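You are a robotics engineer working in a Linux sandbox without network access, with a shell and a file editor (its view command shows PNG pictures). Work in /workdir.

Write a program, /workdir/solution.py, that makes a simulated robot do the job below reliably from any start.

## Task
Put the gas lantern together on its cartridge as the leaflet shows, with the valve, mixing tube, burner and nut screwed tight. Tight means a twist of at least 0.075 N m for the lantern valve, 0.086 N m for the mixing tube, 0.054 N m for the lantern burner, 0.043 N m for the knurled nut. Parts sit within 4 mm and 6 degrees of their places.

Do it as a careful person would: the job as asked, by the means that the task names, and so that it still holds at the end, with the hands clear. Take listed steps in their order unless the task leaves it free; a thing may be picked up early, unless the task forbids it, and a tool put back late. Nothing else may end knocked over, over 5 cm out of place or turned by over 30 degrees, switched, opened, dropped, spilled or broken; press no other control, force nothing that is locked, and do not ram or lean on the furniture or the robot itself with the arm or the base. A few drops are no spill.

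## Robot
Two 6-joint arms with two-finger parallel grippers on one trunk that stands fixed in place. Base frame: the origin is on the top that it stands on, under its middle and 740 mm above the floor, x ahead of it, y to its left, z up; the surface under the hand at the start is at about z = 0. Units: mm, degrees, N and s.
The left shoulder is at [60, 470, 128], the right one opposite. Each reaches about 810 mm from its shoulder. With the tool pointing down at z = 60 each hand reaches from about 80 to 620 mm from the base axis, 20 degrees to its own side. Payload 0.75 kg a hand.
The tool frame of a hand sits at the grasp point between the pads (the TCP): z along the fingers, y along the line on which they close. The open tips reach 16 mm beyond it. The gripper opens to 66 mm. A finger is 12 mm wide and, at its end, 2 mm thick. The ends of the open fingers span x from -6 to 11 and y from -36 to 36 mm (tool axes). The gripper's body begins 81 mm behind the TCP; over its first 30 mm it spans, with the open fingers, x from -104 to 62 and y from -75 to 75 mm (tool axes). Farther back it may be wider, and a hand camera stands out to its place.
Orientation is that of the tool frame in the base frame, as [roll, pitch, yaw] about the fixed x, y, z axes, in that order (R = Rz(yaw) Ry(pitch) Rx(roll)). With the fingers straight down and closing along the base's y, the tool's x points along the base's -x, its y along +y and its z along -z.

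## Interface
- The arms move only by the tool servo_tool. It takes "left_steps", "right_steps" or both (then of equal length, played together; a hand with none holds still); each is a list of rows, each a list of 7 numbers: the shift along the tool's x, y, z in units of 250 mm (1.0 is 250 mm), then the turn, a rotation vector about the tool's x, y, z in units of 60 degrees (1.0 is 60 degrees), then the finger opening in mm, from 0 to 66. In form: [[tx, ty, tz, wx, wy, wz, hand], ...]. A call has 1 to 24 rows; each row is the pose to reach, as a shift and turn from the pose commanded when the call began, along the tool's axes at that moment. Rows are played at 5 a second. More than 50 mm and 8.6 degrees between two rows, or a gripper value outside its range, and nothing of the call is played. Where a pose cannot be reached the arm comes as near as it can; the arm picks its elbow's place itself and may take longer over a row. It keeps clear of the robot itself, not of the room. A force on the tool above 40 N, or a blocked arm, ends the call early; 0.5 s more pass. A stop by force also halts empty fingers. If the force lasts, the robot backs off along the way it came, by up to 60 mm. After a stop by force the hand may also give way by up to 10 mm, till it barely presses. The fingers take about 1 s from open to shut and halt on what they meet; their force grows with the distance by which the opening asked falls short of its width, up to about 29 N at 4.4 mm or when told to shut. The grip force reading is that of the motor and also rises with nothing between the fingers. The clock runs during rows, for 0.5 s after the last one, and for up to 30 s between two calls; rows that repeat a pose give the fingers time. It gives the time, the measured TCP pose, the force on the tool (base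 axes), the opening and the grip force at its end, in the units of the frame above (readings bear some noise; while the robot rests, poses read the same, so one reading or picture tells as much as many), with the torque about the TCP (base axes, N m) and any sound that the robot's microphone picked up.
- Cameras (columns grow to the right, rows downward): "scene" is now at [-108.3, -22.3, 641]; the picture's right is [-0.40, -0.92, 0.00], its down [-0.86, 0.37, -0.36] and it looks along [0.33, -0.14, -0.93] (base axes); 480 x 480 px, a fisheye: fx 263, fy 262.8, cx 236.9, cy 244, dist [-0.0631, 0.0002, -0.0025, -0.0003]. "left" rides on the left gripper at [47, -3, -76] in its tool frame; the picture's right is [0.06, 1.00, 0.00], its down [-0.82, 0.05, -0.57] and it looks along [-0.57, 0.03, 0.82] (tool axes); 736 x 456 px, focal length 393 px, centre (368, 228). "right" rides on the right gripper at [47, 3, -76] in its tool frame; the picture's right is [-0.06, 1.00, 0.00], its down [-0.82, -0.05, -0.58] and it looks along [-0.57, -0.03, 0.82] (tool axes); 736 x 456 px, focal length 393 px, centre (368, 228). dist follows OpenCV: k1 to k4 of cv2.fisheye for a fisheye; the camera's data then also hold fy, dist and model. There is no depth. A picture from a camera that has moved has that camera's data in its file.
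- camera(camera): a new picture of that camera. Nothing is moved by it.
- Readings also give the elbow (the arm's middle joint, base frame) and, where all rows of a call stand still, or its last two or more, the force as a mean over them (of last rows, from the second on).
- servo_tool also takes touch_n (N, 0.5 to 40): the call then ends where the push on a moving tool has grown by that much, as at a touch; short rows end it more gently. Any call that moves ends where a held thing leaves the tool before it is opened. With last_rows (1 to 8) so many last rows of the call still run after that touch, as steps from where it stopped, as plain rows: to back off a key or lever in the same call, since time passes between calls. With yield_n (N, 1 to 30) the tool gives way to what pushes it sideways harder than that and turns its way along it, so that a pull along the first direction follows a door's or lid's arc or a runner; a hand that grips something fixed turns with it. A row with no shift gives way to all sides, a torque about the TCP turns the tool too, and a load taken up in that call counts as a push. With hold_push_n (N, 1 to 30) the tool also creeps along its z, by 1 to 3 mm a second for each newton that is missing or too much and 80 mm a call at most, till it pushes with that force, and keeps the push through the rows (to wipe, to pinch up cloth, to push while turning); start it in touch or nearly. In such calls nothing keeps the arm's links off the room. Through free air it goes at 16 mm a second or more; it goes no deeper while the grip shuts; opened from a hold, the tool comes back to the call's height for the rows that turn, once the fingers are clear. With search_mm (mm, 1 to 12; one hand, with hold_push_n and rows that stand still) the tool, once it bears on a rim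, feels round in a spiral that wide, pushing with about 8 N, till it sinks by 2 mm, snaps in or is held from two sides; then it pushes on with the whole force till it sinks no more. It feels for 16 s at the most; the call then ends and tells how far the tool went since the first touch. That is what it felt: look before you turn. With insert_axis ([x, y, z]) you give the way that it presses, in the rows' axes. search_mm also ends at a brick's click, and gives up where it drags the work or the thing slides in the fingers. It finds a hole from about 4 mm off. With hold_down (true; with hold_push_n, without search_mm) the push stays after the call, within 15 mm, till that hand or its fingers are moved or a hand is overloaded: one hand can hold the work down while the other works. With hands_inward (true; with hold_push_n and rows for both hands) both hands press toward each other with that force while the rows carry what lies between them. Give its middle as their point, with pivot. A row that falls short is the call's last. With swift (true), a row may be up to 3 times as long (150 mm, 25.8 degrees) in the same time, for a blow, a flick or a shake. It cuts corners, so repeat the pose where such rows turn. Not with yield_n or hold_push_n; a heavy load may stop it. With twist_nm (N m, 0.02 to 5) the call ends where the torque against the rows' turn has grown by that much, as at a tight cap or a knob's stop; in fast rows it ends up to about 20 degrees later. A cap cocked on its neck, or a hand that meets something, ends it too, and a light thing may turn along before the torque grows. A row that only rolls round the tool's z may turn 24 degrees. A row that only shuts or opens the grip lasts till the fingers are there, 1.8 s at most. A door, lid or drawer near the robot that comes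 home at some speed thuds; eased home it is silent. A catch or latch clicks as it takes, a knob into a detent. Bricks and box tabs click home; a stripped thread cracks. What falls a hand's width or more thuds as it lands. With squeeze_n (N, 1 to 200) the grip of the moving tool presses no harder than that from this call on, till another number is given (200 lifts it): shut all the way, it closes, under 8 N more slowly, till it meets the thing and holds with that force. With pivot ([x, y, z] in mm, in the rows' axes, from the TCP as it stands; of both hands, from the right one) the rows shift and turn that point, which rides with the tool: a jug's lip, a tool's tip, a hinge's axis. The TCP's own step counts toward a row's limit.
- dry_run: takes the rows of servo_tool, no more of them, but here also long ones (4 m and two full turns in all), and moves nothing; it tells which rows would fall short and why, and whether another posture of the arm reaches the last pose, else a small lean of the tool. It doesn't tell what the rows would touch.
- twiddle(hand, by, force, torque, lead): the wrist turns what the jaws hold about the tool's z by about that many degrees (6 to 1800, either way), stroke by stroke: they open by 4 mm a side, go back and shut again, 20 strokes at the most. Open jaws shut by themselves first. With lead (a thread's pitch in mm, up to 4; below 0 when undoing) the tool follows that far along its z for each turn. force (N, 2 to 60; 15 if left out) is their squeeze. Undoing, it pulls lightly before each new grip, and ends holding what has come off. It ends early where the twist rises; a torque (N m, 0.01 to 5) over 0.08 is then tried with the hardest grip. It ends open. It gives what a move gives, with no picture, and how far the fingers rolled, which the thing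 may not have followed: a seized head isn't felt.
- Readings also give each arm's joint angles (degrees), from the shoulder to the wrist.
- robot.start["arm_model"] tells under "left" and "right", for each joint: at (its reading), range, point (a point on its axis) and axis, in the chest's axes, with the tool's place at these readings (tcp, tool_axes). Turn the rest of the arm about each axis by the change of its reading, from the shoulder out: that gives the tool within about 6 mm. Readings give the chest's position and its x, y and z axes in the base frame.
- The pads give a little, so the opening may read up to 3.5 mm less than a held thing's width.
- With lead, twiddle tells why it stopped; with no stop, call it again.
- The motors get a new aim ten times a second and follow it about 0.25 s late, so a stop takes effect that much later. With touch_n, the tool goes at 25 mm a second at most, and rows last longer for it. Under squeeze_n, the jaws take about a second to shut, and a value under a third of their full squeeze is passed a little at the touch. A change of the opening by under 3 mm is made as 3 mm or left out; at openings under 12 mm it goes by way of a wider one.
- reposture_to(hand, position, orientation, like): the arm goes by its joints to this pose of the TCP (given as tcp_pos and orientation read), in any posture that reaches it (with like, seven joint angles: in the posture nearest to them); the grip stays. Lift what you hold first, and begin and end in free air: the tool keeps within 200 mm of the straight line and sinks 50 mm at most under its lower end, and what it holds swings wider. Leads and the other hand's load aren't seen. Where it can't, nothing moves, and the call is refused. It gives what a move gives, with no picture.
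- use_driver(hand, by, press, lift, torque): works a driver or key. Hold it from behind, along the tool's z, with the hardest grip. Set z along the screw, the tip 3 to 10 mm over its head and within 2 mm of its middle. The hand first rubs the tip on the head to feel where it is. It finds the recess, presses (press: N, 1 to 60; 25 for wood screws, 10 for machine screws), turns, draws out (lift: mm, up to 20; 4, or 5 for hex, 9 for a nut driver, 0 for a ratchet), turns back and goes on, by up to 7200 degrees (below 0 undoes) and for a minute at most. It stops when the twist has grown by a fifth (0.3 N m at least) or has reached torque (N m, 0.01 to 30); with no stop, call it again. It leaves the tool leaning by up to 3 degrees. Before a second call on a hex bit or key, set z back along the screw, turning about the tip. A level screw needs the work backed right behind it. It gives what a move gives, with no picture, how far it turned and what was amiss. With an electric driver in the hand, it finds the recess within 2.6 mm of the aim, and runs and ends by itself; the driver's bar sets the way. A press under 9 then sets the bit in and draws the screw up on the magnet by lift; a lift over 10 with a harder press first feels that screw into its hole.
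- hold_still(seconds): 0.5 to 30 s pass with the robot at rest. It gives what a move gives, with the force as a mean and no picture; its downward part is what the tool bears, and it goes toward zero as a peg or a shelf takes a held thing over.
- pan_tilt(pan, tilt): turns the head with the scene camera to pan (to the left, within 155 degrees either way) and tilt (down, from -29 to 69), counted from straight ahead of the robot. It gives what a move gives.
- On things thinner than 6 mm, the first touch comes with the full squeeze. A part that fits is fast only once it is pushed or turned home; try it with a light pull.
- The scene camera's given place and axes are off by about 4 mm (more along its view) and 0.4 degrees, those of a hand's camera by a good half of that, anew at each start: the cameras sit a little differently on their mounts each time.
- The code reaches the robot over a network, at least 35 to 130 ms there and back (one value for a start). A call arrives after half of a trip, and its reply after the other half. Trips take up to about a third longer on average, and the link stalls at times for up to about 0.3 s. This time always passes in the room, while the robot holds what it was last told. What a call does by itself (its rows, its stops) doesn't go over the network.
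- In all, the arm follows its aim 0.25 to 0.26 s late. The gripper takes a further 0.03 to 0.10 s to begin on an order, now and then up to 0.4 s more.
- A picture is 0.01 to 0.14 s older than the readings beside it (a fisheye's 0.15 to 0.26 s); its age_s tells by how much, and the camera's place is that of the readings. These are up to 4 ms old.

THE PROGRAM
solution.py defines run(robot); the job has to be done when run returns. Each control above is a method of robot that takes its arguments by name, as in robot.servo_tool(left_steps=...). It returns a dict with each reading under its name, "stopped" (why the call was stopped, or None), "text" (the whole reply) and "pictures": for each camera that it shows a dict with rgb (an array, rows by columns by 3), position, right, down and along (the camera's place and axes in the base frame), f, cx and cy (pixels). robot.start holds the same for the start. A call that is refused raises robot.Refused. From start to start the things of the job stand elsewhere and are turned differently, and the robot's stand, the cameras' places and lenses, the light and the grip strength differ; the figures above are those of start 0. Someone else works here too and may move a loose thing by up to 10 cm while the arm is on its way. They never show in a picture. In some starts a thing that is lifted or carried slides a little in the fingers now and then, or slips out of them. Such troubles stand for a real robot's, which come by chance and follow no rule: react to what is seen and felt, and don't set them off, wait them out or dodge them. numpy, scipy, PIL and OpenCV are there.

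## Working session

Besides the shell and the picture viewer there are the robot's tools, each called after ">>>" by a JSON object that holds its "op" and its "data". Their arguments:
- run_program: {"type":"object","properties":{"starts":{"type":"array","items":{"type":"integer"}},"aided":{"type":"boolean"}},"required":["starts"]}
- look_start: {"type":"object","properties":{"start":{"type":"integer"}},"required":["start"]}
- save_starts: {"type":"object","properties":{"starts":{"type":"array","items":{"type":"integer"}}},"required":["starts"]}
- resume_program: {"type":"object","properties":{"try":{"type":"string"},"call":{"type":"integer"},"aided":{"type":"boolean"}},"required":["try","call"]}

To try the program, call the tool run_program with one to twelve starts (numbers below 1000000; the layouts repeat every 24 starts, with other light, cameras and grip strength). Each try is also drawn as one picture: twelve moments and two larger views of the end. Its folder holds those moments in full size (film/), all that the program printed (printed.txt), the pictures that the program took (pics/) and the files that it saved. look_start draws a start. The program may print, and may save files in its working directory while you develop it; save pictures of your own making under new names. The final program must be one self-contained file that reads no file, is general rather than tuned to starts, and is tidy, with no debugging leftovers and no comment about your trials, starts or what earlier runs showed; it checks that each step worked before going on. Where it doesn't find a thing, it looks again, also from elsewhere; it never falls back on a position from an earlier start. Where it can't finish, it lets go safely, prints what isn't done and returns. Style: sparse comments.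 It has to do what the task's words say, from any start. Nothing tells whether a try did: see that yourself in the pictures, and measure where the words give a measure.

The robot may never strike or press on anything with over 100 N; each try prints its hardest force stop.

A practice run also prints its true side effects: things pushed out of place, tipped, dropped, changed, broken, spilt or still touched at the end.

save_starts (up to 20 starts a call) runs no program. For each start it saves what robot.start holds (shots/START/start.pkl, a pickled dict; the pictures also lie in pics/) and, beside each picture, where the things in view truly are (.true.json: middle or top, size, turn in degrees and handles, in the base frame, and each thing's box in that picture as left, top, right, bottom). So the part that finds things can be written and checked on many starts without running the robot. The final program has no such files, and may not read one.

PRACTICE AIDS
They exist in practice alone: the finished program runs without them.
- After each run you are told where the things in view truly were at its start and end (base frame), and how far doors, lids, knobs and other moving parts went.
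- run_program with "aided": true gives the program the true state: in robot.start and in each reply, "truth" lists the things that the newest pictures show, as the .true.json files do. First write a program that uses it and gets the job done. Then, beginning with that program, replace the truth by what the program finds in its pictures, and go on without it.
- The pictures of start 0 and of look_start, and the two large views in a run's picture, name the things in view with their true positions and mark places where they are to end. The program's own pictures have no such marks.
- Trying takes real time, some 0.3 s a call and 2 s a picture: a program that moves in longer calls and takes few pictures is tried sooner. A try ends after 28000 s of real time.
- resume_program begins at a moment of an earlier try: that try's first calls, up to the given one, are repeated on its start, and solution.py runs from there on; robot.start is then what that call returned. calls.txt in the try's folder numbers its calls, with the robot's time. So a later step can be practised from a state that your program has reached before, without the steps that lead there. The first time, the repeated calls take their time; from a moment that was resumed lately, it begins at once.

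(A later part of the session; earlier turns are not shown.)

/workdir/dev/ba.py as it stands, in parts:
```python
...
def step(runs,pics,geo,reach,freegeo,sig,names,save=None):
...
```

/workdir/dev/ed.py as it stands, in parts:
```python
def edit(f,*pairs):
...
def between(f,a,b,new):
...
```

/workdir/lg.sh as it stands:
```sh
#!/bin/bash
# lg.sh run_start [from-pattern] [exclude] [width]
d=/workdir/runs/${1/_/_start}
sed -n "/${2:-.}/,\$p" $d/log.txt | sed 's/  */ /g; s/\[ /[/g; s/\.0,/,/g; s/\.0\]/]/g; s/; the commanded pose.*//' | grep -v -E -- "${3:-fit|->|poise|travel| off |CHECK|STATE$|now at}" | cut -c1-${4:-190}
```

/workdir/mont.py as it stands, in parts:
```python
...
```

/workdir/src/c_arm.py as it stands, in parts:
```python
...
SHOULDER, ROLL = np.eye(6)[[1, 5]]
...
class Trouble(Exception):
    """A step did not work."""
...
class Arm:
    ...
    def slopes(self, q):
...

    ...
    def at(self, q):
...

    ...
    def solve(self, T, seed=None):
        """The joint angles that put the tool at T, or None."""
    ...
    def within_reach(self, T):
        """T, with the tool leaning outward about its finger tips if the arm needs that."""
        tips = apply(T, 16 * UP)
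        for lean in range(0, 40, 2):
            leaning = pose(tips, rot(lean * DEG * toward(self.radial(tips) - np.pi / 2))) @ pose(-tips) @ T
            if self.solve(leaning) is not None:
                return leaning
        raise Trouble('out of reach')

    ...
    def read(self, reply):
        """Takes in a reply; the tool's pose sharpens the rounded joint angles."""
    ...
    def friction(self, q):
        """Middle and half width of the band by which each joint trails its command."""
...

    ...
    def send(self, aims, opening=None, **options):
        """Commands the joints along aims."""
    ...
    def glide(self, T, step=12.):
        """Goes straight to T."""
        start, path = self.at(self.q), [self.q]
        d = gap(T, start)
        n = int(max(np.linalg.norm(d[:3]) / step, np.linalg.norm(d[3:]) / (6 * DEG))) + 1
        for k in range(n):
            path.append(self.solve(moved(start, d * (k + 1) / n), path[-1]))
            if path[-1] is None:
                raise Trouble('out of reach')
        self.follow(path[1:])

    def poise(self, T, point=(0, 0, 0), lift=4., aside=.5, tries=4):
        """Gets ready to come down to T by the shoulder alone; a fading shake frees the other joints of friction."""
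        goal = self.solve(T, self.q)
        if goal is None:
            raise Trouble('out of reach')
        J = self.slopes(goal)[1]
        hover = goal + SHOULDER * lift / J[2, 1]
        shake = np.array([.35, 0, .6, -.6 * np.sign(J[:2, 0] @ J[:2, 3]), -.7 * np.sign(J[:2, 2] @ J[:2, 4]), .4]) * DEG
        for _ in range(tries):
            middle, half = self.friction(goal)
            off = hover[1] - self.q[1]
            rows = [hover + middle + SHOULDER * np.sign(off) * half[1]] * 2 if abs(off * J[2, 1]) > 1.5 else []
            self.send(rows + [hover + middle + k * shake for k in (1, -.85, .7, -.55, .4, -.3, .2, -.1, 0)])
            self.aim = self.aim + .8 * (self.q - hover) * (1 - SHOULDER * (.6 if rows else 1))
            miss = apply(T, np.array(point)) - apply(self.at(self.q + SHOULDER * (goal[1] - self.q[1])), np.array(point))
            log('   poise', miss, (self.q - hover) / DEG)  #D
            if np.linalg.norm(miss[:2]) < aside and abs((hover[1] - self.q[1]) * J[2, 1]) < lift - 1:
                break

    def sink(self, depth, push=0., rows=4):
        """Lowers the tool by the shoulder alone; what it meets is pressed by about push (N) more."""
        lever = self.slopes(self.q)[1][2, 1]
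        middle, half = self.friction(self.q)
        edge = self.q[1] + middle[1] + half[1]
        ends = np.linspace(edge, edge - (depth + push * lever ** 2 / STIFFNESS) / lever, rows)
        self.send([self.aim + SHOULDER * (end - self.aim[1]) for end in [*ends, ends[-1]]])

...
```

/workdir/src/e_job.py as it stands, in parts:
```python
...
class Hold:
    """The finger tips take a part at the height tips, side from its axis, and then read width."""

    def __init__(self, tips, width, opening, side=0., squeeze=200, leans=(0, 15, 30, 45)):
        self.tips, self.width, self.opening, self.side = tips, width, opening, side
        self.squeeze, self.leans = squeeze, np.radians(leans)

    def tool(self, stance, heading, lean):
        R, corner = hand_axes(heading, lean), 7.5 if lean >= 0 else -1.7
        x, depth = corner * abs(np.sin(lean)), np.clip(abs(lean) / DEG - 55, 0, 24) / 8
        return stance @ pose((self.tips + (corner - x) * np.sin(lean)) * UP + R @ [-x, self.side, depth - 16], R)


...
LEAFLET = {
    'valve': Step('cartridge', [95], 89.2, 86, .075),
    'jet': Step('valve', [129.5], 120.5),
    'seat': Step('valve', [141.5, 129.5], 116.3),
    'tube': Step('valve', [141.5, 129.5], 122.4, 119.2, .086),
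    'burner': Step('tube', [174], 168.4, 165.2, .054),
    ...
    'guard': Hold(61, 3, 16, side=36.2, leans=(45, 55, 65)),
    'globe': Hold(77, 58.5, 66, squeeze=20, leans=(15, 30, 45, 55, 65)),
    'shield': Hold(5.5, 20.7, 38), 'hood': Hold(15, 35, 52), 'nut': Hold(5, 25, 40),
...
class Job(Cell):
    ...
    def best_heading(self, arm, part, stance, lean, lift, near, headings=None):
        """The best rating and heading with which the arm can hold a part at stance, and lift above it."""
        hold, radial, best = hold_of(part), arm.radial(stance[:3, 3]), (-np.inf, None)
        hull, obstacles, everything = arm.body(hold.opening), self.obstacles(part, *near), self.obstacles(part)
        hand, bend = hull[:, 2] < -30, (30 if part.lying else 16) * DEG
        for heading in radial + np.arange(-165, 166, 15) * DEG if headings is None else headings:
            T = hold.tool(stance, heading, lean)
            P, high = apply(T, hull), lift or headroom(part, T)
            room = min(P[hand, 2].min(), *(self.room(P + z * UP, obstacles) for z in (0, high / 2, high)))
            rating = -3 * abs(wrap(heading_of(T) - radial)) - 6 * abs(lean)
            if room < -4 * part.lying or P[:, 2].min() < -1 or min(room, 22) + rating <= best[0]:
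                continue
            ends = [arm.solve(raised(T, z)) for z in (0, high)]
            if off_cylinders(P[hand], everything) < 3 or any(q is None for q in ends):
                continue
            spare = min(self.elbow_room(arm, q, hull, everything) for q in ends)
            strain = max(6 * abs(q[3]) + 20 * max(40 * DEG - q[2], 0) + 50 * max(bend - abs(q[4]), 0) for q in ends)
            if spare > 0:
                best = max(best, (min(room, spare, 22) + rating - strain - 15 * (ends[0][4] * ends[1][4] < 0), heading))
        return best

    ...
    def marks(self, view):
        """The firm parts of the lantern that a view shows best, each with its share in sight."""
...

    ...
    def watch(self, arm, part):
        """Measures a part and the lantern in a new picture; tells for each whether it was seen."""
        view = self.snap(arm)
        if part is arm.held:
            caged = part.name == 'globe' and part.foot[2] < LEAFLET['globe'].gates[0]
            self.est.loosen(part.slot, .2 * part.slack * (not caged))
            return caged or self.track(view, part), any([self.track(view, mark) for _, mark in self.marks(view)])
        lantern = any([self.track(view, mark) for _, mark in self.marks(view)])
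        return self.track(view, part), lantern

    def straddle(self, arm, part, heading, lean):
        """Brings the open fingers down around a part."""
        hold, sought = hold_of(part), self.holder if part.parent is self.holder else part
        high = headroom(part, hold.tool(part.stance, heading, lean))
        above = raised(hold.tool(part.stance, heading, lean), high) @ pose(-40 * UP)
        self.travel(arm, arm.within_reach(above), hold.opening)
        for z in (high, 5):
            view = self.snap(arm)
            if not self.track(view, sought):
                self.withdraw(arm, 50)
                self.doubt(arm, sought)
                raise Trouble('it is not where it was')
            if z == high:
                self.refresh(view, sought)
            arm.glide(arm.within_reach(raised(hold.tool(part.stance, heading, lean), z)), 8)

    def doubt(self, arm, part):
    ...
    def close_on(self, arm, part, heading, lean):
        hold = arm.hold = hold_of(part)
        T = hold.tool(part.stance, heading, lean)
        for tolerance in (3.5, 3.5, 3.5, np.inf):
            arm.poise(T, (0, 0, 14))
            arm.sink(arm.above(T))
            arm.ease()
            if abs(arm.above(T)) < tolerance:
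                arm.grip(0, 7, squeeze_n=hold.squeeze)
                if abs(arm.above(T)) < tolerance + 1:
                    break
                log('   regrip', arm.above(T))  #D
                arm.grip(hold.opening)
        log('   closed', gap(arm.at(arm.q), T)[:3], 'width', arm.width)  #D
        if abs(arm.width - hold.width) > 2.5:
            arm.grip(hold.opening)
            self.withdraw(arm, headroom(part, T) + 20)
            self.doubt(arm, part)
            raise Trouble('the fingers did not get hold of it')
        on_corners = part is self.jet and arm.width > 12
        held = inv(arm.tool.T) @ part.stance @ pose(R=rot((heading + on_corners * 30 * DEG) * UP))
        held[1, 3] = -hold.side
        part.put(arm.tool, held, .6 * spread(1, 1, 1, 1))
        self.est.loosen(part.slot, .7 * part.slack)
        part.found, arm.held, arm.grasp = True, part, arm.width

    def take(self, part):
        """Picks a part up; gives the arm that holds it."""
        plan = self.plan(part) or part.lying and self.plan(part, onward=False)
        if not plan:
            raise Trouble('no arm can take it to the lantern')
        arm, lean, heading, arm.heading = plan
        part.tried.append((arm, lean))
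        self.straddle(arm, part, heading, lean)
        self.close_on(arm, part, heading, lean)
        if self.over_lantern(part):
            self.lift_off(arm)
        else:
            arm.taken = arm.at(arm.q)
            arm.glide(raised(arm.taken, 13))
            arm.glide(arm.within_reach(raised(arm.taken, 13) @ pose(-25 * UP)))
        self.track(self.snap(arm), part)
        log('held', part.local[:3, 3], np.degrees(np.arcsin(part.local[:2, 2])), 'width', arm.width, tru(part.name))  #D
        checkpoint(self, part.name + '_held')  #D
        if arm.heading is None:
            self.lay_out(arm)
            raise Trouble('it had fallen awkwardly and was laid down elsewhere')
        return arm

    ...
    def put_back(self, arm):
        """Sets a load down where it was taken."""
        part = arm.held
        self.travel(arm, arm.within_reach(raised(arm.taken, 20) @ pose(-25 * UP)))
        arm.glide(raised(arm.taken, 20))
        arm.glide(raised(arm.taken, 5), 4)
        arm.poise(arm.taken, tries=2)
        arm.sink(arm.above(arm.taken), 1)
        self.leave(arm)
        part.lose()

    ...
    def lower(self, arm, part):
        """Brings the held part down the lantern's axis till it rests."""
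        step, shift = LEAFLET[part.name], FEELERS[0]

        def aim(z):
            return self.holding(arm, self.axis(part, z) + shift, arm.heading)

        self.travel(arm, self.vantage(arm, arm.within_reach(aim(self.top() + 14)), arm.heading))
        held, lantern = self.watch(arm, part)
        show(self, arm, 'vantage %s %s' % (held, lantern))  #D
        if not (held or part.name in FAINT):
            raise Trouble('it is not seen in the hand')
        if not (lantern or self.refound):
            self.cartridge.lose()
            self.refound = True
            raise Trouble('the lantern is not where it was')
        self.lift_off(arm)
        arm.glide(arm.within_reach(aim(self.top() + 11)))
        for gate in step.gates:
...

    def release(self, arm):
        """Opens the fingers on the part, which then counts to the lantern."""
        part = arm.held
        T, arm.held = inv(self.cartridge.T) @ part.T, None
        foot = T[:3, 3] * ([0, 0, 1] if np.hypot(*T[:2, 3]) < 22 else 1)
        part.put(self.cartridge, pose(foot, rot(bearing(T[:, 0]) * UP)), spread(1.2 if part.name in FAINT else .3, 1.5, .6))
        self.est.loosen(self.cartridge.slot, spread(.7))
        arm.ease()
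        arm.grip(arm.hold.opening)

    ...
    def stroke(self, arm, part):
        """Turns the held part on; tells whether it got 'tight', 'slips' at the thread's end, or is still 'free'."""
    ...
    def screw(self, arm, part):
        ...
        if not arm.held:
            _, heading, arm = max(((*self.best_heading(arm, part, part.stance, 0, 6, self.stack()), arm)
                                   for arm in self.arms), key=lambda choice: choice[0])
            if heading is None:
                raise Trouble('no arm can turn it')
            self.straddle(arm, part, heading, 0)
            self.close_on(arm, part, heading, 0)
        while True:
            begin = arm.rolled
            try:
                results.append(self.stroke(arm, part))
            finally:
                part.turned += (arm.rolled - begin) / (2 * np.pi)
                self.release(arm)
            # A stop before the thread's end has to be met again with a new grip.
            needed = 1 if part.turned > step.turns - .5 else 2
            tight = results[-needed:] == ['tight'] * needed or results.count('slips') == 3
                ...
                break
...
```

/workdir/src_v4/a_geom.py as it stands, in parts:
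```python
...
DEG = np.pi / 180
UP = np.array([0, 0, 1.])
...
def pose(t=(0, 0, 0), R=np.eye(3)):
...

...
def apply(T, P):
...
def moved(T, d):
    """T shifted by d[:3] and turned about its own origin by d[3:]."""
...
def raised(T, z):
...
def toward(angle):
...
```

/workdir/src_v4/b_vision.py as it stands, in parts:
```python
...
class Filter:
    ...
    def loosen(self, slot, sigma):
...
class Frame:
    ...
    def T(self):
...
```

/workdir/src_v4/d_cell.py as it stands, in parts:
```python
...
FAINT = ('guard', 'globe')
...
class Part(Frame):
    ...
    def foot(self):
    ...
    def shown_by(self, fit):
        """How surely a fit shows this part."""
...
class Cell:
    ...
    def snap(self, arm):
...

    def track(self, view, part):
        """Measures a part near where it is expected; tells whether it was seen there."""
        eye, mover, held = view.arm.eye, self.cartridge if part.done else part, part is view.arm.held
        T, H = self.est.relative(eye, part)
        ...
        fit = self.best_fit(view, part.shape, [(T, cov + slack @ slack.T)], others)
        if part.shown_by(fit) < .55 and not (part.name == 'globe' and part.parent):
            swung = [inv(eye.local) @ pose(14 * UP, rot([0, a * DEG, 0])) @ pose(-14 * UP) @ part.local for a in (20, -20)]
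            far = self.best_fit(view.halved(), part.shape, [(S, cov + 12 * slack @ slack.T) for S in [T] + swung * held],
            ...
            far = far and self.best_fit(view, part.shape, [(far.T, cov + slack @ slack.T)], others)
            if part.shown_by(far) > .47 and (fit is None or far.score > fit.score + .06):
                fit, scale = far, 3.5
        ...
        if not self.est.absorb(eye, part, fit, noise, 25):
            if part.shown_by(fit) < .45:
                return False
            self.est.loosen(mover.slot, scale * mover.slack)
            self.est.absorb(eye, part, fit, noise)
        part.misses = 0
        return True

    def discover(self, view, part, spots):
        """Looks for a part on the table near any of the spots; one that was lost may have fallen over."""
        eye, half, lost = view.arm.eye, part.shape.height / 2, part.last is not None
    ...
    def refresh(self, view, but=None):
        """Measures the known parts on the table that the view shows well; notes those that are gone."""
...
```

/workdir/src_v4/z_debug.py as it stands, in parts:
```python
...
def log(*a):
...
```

```bash
cd /workdir; ./lg.sh 034_27 "^\[568\]" "XXX" 150 | grep shield | head -12;  ./lg.sh 031_13 "plan shield" "poise|travel" 150 | grep -E "shield|gate|rests" | head -44; python3 mont.py 034_27 568 570; cp /tmp/m.jpg /tmp/m1.jpg;  python3 mont.py 031_13 572 584; python3 -c "
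import cv2,numpy as np
cv2.imwrite('/tmp/m.jpg',np.vstack([cv2.imread('/tmp/m1.jpg'),cv2.imread('/tmp/m.jpg')]))"
```

```text
[568] fit shield score 0.44 n 357 share 0.70 d 107 (0.1s)
[568] fit shield score 0.44 n 359 share 0.70 d 107 (0.0s)
[568] -> shield True surprise 0.3 moved [-0.01 -0.11 0.39] [0.54 -0.15 -0. ]
[568] CHECKPOINT shield_held
[570] fit shield score 0.47 n 361 share 0.74 d 112 (0.2s)
[570] fit shield score 0.48 n 362 share 0.74 d 112 (0.1s)
[570] -> shield False surprise 232.5 moved [0. 0. 0.] [0. 0. 0.]
[570] TROUBLE shield it is not seen in the hand < assemble mount lower w [16, 20.4]
[573] fit shield score 0.47 n 360 share 0.74 d 112 (0.2s)
[573] fit shield score 0.47 n 362 share 0.74 d 112 (0.1s)
[573] -> shield False surprise 142.6 moved [0. 0. 0.] [0. 0. 0.]
[573] TROUBLE shield it is not seen in the hand < assemble mount lower w [16, 20.4]
[545] plan shield 40.8 right [15. 76.86 77.22] 
[547] fit shield score 0.72 n 249 share 0.77 d 163 (0.1s)
[547] -> shield True surprise 0.2 moved [-0.06 0. 0.04] [0.02 -0. -0.01]
[549] fit shield score 0.67 n 351 share 0.78 d 121 (0.1s)
[549] -> shield True surprise 1.3 moved [0.01 0.08 0.11] [0.04 -0.02 -0.01]
[560] fit shield score 0.50 n 357 share 0.69 d 105 (0.2s)
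[560] fit shield score 0.50 n 356 share 0.68 d 105 (0.1s)
[560] -> shield True surprise 0.1 moved [-0. 0.19 0.17] [0.16 -0.12 0. ]
[560] CHECKPOINT shield_held
[562] fit shield score 0.51 n 350 share 0.68 d 105 (0.1s)
[562] fit shield score 0.51 n 350 share 0.68 d 105 (0.1s)
[562] -> shield True surprise 0.3 moved [0. 0.01 -0. ] [-0.05 -0.13 -0. ]
[565] fit shield score 0.50 n 353 share 0.68 d 105 (0.2s)
[565] fit shield score 0.50 n 351 share 0.68 d 105 (0.1s)
[565] -> shield True surprise 0.2 moved [0.01 -0.02 0.01] [-0.02 -0.08 0. ]
[570] gate foot [0.23 2.15 256.96] lag1 0.7 q6 1.5 Mz 0.01 w 20.5
[572] fit shield score 0.49 n 356 share 0.68 d 103 (0.2s)
[572] fit shield score 0.50 n 364 share 0.69 d 104 (0.1s)
[572] -> shield False surprise 113.3 moved [0. 0. 0.] [0. 0. 0.]
[576] gate foot [0.12 2.03 254.68] lag1 0.4 q6 1.5 Mz 0.0 w 20.5
[578] fit shield score 0.50 n 364 share 0.69 d 104 (0.2s)
[578] fit shield score 0.50 n 364 share 0.69 d 104 (0.1s)
[578] -> shield False surprise 60.6 moved [0. 0. 0.] [0. 0. 0.]
[582] gate foot [0.95 1.53 256.81] lag1 0.7 q6 1.2 Mz 0.01 w 20.5
[584] fit shield score 0.50 n 363 share 0.68 d 104 (0.2s)
[584] fit shield score 0.50 n 364 share 0.69 d 104 (0.1s)
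[584] -> shield False surprise 43.9 moved [0. 0. 0.] [0. 0. 0.]
[589] gate foot [-0.09 2.26 253.64] lag1 0.3 q6 1.6 Mz -0.02 w 20.5
[590] fit shield score 0.51 n 362 share 0.68 d 104 (0.2s)
[590] fit shield score 0.50 n 361 share 0.68 d 104 (0.1s)
[590] -> shield False surprise 34.1 moved [0. 0. 0.] [0. 0. 0.]
[590] -> shield True surprise 5.1 moved [-0.24 -0.87 0.21] [-4.66 1.31 -0.05]
[593] rests foot [-0.24 -0.91 219.47] lag1 0.3 q6 1.6 Mz 0.0 w 20.5
[597] fit shield score 0.60 n 367 share 0.92 d 130 (0.1s)
[597] fit shield score 0.60 n 366 share 0.92 d 130 (0.1s)
[597] -> shield True surprise 4.4 moved [-0.18 -0.63 -0.63] [0.16 -0.16 -0.07]
[597] CHECKPOINT shield
[615] fit shield score 0.66 n 194 share 0.77 d 208 (0.1s)
[615] -> shield True surprise 2.5 moved [-0.21 0. 0.4 ] [0.04 0.08 -0.05]
[623] gate foot [0.1 1.34 253.86] lag1 0.3 q6 1.6 Mz 0.02 w 34.0
[627] rests foot [-0.42 -0.78 224.04] lag1 0.2 q6 1.5 Mz 0.04 w 34.0
[655] gate foot [-0.11 0.46 256.03] lag1 0.0 q6 1.5 Mz -0.07 w 25.1
[657] rests foot [-0.47 0.32 255.97] lag1 0.2 q6 1.5 Mz 0.0 w 25.1
```

View /tmp/m.jpg

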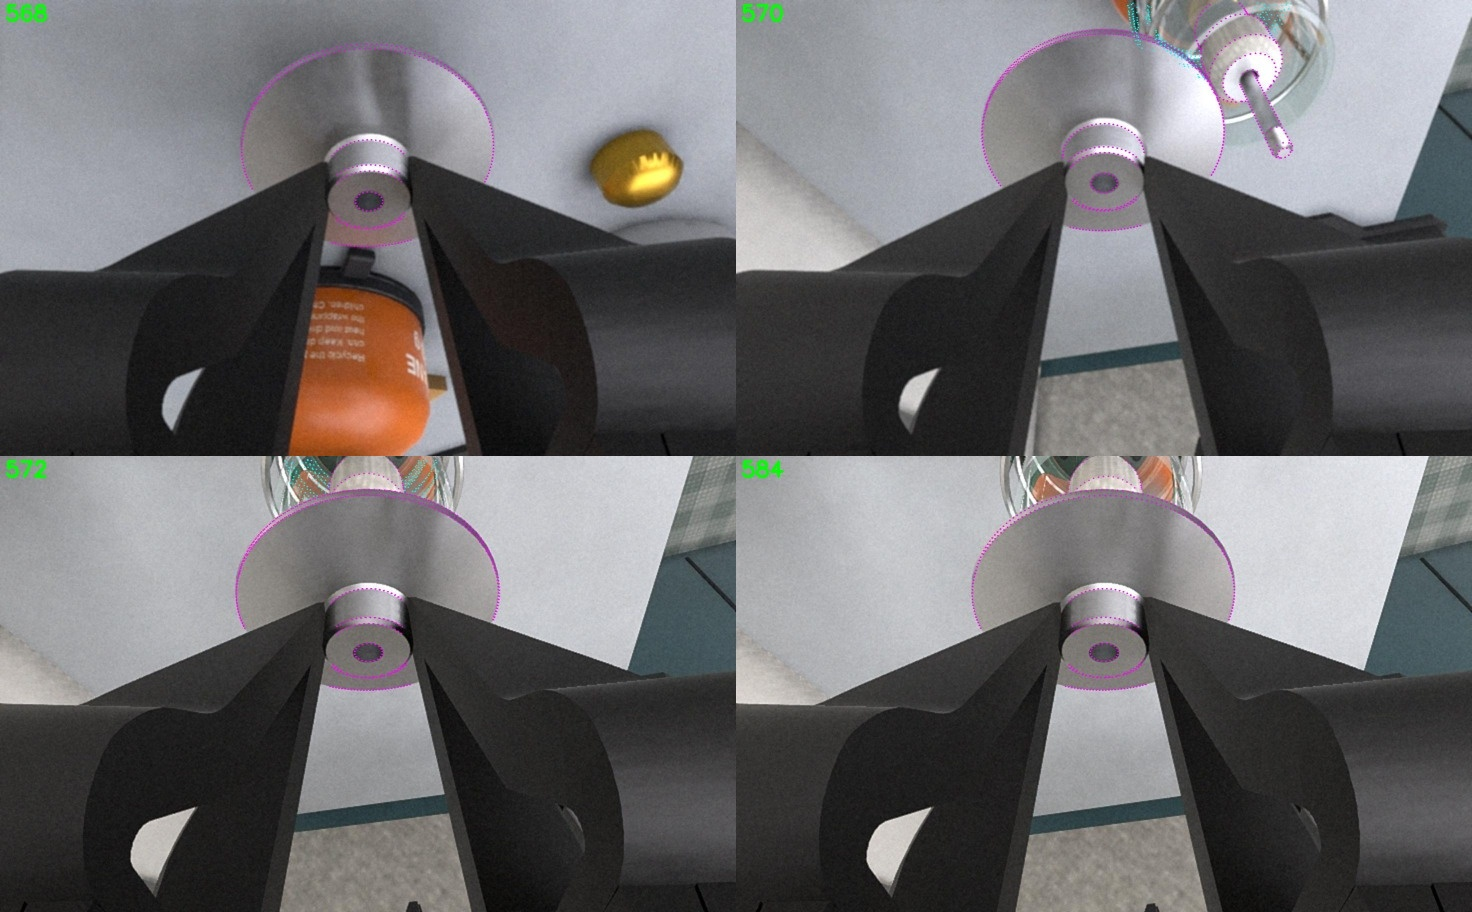

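```bash
cd /workdir; python3 - <<'E'
exec(open('/workdir/dev/ed.py').read())
edit('c_arm.py',
("""            if self.solve(leaning) is not None:
                return leaning
""","""            q = self.solve(leaning)
            if q is not None and q[2] > self.low[2] + DEG:
                return leaning
"""),
("""            path.append(self.solve(moved(start, d * (k + 1) / n), path[-1]))
            if path[-1] is None:
                raise Trouble('out of reach')
""","""            S = moved(start, d * (k + 1) / n)
            q = self.solve(S, path[-1])
            path.append(self.solve(self.within_reach(S), path[-1]) if q is None and k < n - 1 else q)
            if path[-1] is None:
                raise Trouble('out of reach')
"""),
)
between('c_arm.py',"    def poise(self","    def sink(self",'''    def poise(self, T, point, tries=4):
        """Gets ready to come down to T by the shoulder alone; a fading shake frees the other joints of friction."""
        goal = self.solve(T, self.q)
        if goal is None:
            raise Trouble('out of reach')
        # A nearly straight elbow follows its aim only loosely.
        loose = np.clip(55 * DEG / goal[2], 1, 1.6) ** 2
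        J = self.slopes(goal)[1]
        hover, (middle, half) = goal + SHOULDER * 4 * loose / J[2, 1], self.friction(goal)
        shake = np.array([.35, 0, .6, -.6 * np.sign(J[:2, 0] @ J[:2, 3]), -.7 * np.sign(J[:2, 2] @ J[:2, 4]), .4])
        for _ in range(tries):
            off = hover[1] - self.q[1]
            rows = [hover + middle + SHOULDER * np.sign(off) * half[1]] * 2 if abs(off * J[2, 1]) > 1.5 else []
            self.send(rows + [hover + middle + k * shake * DEG for k in (1, -.85, .7, -.55, .4, -.3, .2, -.1, 0)])
            self.aim = self.aim + .8 * (self.q - hover) / [1, 1, loose, 1, loose, 1] * (1 - SHOULDER * (.6 if rows else 1))
            miss = apply(T, point) - apply(self.at(self.q + SHOULDER * (goal[1] - self.q[1])), point)
            log('   poise', miss, (self.q - hover) / DEG)  #D
            if np.linalg.norm(miss[:2]) < .5 * loose and abs((hover[1] - self.q[1]) * J[2, 1]) < 3 * loose:
                break

''')
edit('d_cell.py',
('''    def track(self, view, part):
        """Measures a part near where it is expected; tells whether it was seen there."""
''','''    def track(self, view, part, fixed=False):
        """Measures a part near where it is expected, which is beyond doubt if fixed; tells whether it was seen."""
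'''),
("""        if part.shown_by(fit) < .55 and not (part.name == 'globe' and part.parent):
""","""        sure = min(.45, part.likeness - .05) if held and part.name not in FAINT else .45
        if part.shown_by(fit) < .55 and not (fixed or part.name == 'globe' and part.parent):
"""),
("if part.shown_by(far) > .47 and","if part.shown_by(far) > sure + .02 and"),
("""            if part.shown_by(fit) < .45:
                return False
""","""            if fixed or part.shown_by(fit) < sure or part.done and fit.count < 60:
                return False
"""),
("""        part.misses = 0
        return True
""","""        part.misses = 0
        if held:
            part.likeness = max(part.shown_by(fit), .4)
        return True
"""),
)
edit('e_job.py',
('''    """The finger tips take a part at the height tips, side from its axis, and then read width."""

    def __init__(self, tips, width, opening, side=0., squeeze=200, leans=(0, 15, 30, 45)):
        self.tips, self.width, self.opening, self.side = tips, width, opening, side
''','''    """The finger tips take a part at the height tips, side from its axis, and then read width.

    They pass its top shy short of its axis, where it is narrower.
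    """

    def __init__(self, tips, width, opening, side=0., shy=0., squeeze=200, leans=(0, 15, 30, 45)):
        self.tips, self.width, self.opening, self.side, self.shy = tips, width, opening, side, shy
'''),
("'globe': Hold(77, 58.5, 66, squeeze=20,","'globe': Hold(77, 58.5, 66, shy=24, squeeze=20,"),
("""            if spare > 0:
""","""            # The robot keeps the hand's body away from the arm's own foot.
            strain += max(178 - np.linalg.norm((apply(T, -100 * UP) - arm.shoulder)[:2]), 0)
            if spare > 0:
"""),
("""        view = self.snap(arm)
        if part is arm.held:
            caged = part.name == 'globe' and part.foot[2] < LEAFLET['globe'].gates[0]
            self.est.loosen(part.slot, .2 * part.slack * (not caged))
            return caged or self.track(view, part), any([self.track(view, mark) for _, mark in self.marks(view)])
        lantern = any([self.track(view, mark) for _, mark in self.marks(view)])
        return self.track(view, part), lantern
""","""        view, held, lantern = self.snap(arm), False, False
        if part is arm.held:
            caged = part.name == 'globe' and part.foot[2] < LEAFLET['globe'].gates[0]
            self.est.loosen(part.slot, .2 * part.slack * (not caged))
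            held = caged or self.track(view, part)
        for _, mark in self.marks(view):
            lantern |= self.track(view, mark, lantern)
        return held if part is arm.held else self.track(view, part), lantern
"""),
("""        for z in (high, 5):
""","""        for offset in (high * UP - hold.shy * toward(heading), 5 * UP):
"""),
("""            if z == high:
                self.refresh(view, sought)
            arm.glide(arm.within_reach(raised(hold.tool(part.stance, heading, lean), z)), 8)
""","""            if offset[2] == high:
                self.refresh(view, sought)
            arm.glide(arm.within_reach(pose(offset) @ hold.tool(part.stance, heading, lean)), 8)
"""),
("for tolerance in (3.5, 3.5, 3.5, np.inf):\n            arm.poise(T, (0, 0, 14))","for tolerance in (3.5, 3.5, 3.5, 4.5, 4.5, np.inf):\n            arm.poise(T, 14 * UP)"),
("""        plan = self.plan(part) or part.lying and self.plan(part, onward=False)
""","""        plan = self.plan(part)
        if part.lying and (plan is None or part.tried.count(plan[:2]) > 1):
            plan = self.plan(part, onward=False) or plan
"""),
("arm.poise(arm.taken, tries=2)","arm.poise(arm.taken, 14 * UP, tries=2)"),
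("""        self.watch(arm, part)
        if part.foot[2] > through + 1:
""","""        if not (self.watch(arm, part)[0] or part.name in FAINT) or part.foot[2] > through + 1:
"""),
('''    def release(self, arm):
        """Opens the fingers on the part, which then counts to the lantern."""
''','''    def release(self, arm, z=None):
        """Opens the fingers on the part, which then counts to the lantern, at the height z if that is known."""
'''),
("""        foot = T[:3, 3] * ([0, 0, 1] if np.hypot(*T[:2, 3]) < 22 else 1)
""","""        foot = (z or T[2, 3]) * UP if np.hypot(*T[:2, 3]) < 22 else T[:3, 3]
"""),
("""            begin = arm.rolled
            try:
                results.append(self.stroke(arm, part))
            finally:
                part.turned += (arm.rolled - begin) / (2 * np.pi)
                self.release(arm)
""","""            begin, z = arm.rolled, part.foot[2]
            try:
                results.append(self.stroke(arm, part))
            finally:
                turns = (arm.rolled - begin) / (2 * np.pi)
                part.turned += turns
                self.release(arm, max(z - turns, step.home))
"""),
("needed = 1 if part.turned > step.turns - .5 else 2","needed = 1 if part.turned > step.turns - .8 else 2"),
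)
E
grep -n "part.foot\[2\] > through" -B3 -A4 src/e_job.py; grep -h -A12 " gate " runs/03[14]*/log.txt | grep -E "fit jet" | awk '{print $5}' | sort | uniq -c | head -20
```

```text
322-                arm.glide(aim(gate + 5))
323-            else:
324-                raise Trouble('it does not go on')
325:        if not (self.watch(arm, part)[0] or part.name in FAINT) or part.foot[2] > through + 1:
326-            raise Trouble('it slid in the fingers')
327-        if part.foot[2] > step.rest + 12:
328-            shift = FEELERS[0]
329-            arm.glide(aim(step.rest + 6), 6)
      1 0.58
      3 0.59
      1 0.60
      1 0.61
      2 0.62
      1 0.63
      3 0.64
      4 0.65
      2 0.66
      3 0.67
      5 0.68
      1 0.69
      4 0.70
      6 0.71
      4 0.72
      3 0.73
      6 0.74
     11 0.75
      4 0.76
      4 0.77
```

```bash
cd /workdir && ls && ls src dev && wc -l src/*.py && cat build.sh
```

```text
__pycache__
build.sh
dev
lg.sh
mont.py
pics
runs
shots
solution.py
src
src_v1
src_v2
src_v3
src_v4
start0
dev:
ba.pkl
ba.py
ba2.py
base0.py
bav.py
cal1.py
cal2.py
chk1.py
chk2.py
cp.py
e1.py
e2.py
e3.py
e4.py
e5.py
e6.py
ed.py
fing.py
geo.py
k1.py
k2.py
k3.py
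k4.py
k5.py
kin0.py
miss.py
mk.py
off.py
shapes.py
sheet.py
t1.py
t2.py
t3.py
t4.py
t5.py
t6.py
t7.py
t8.py
t_col.py
t_leaf.py
t_leaf2.py
t_leaf3.py
t_scene.py
t_scene2.py
turns.py
vis0.py
vis1.py
x1.py
x10.py
x11.py
x12.py
x2.py
x3.py
x4.py
x5.py
x6.py
x7.py
x8.py
x9.py

src:
a_geom.py
b_vision.py
c_arm.py
d_cell.py
e_job.py
z_debug.py
  244 src/a_geom.py
  280 src/b_vision.py
  241 src/c_arm.py
  428 src/d_cell.py
  526 src/e_job.py
   90 src/z_debug.py
 1809 total
#!/bin/bash
cd /workdir; cat src/[a-y]_*.py "$@" > solution.py; python3 -m py_compile solution.py
```

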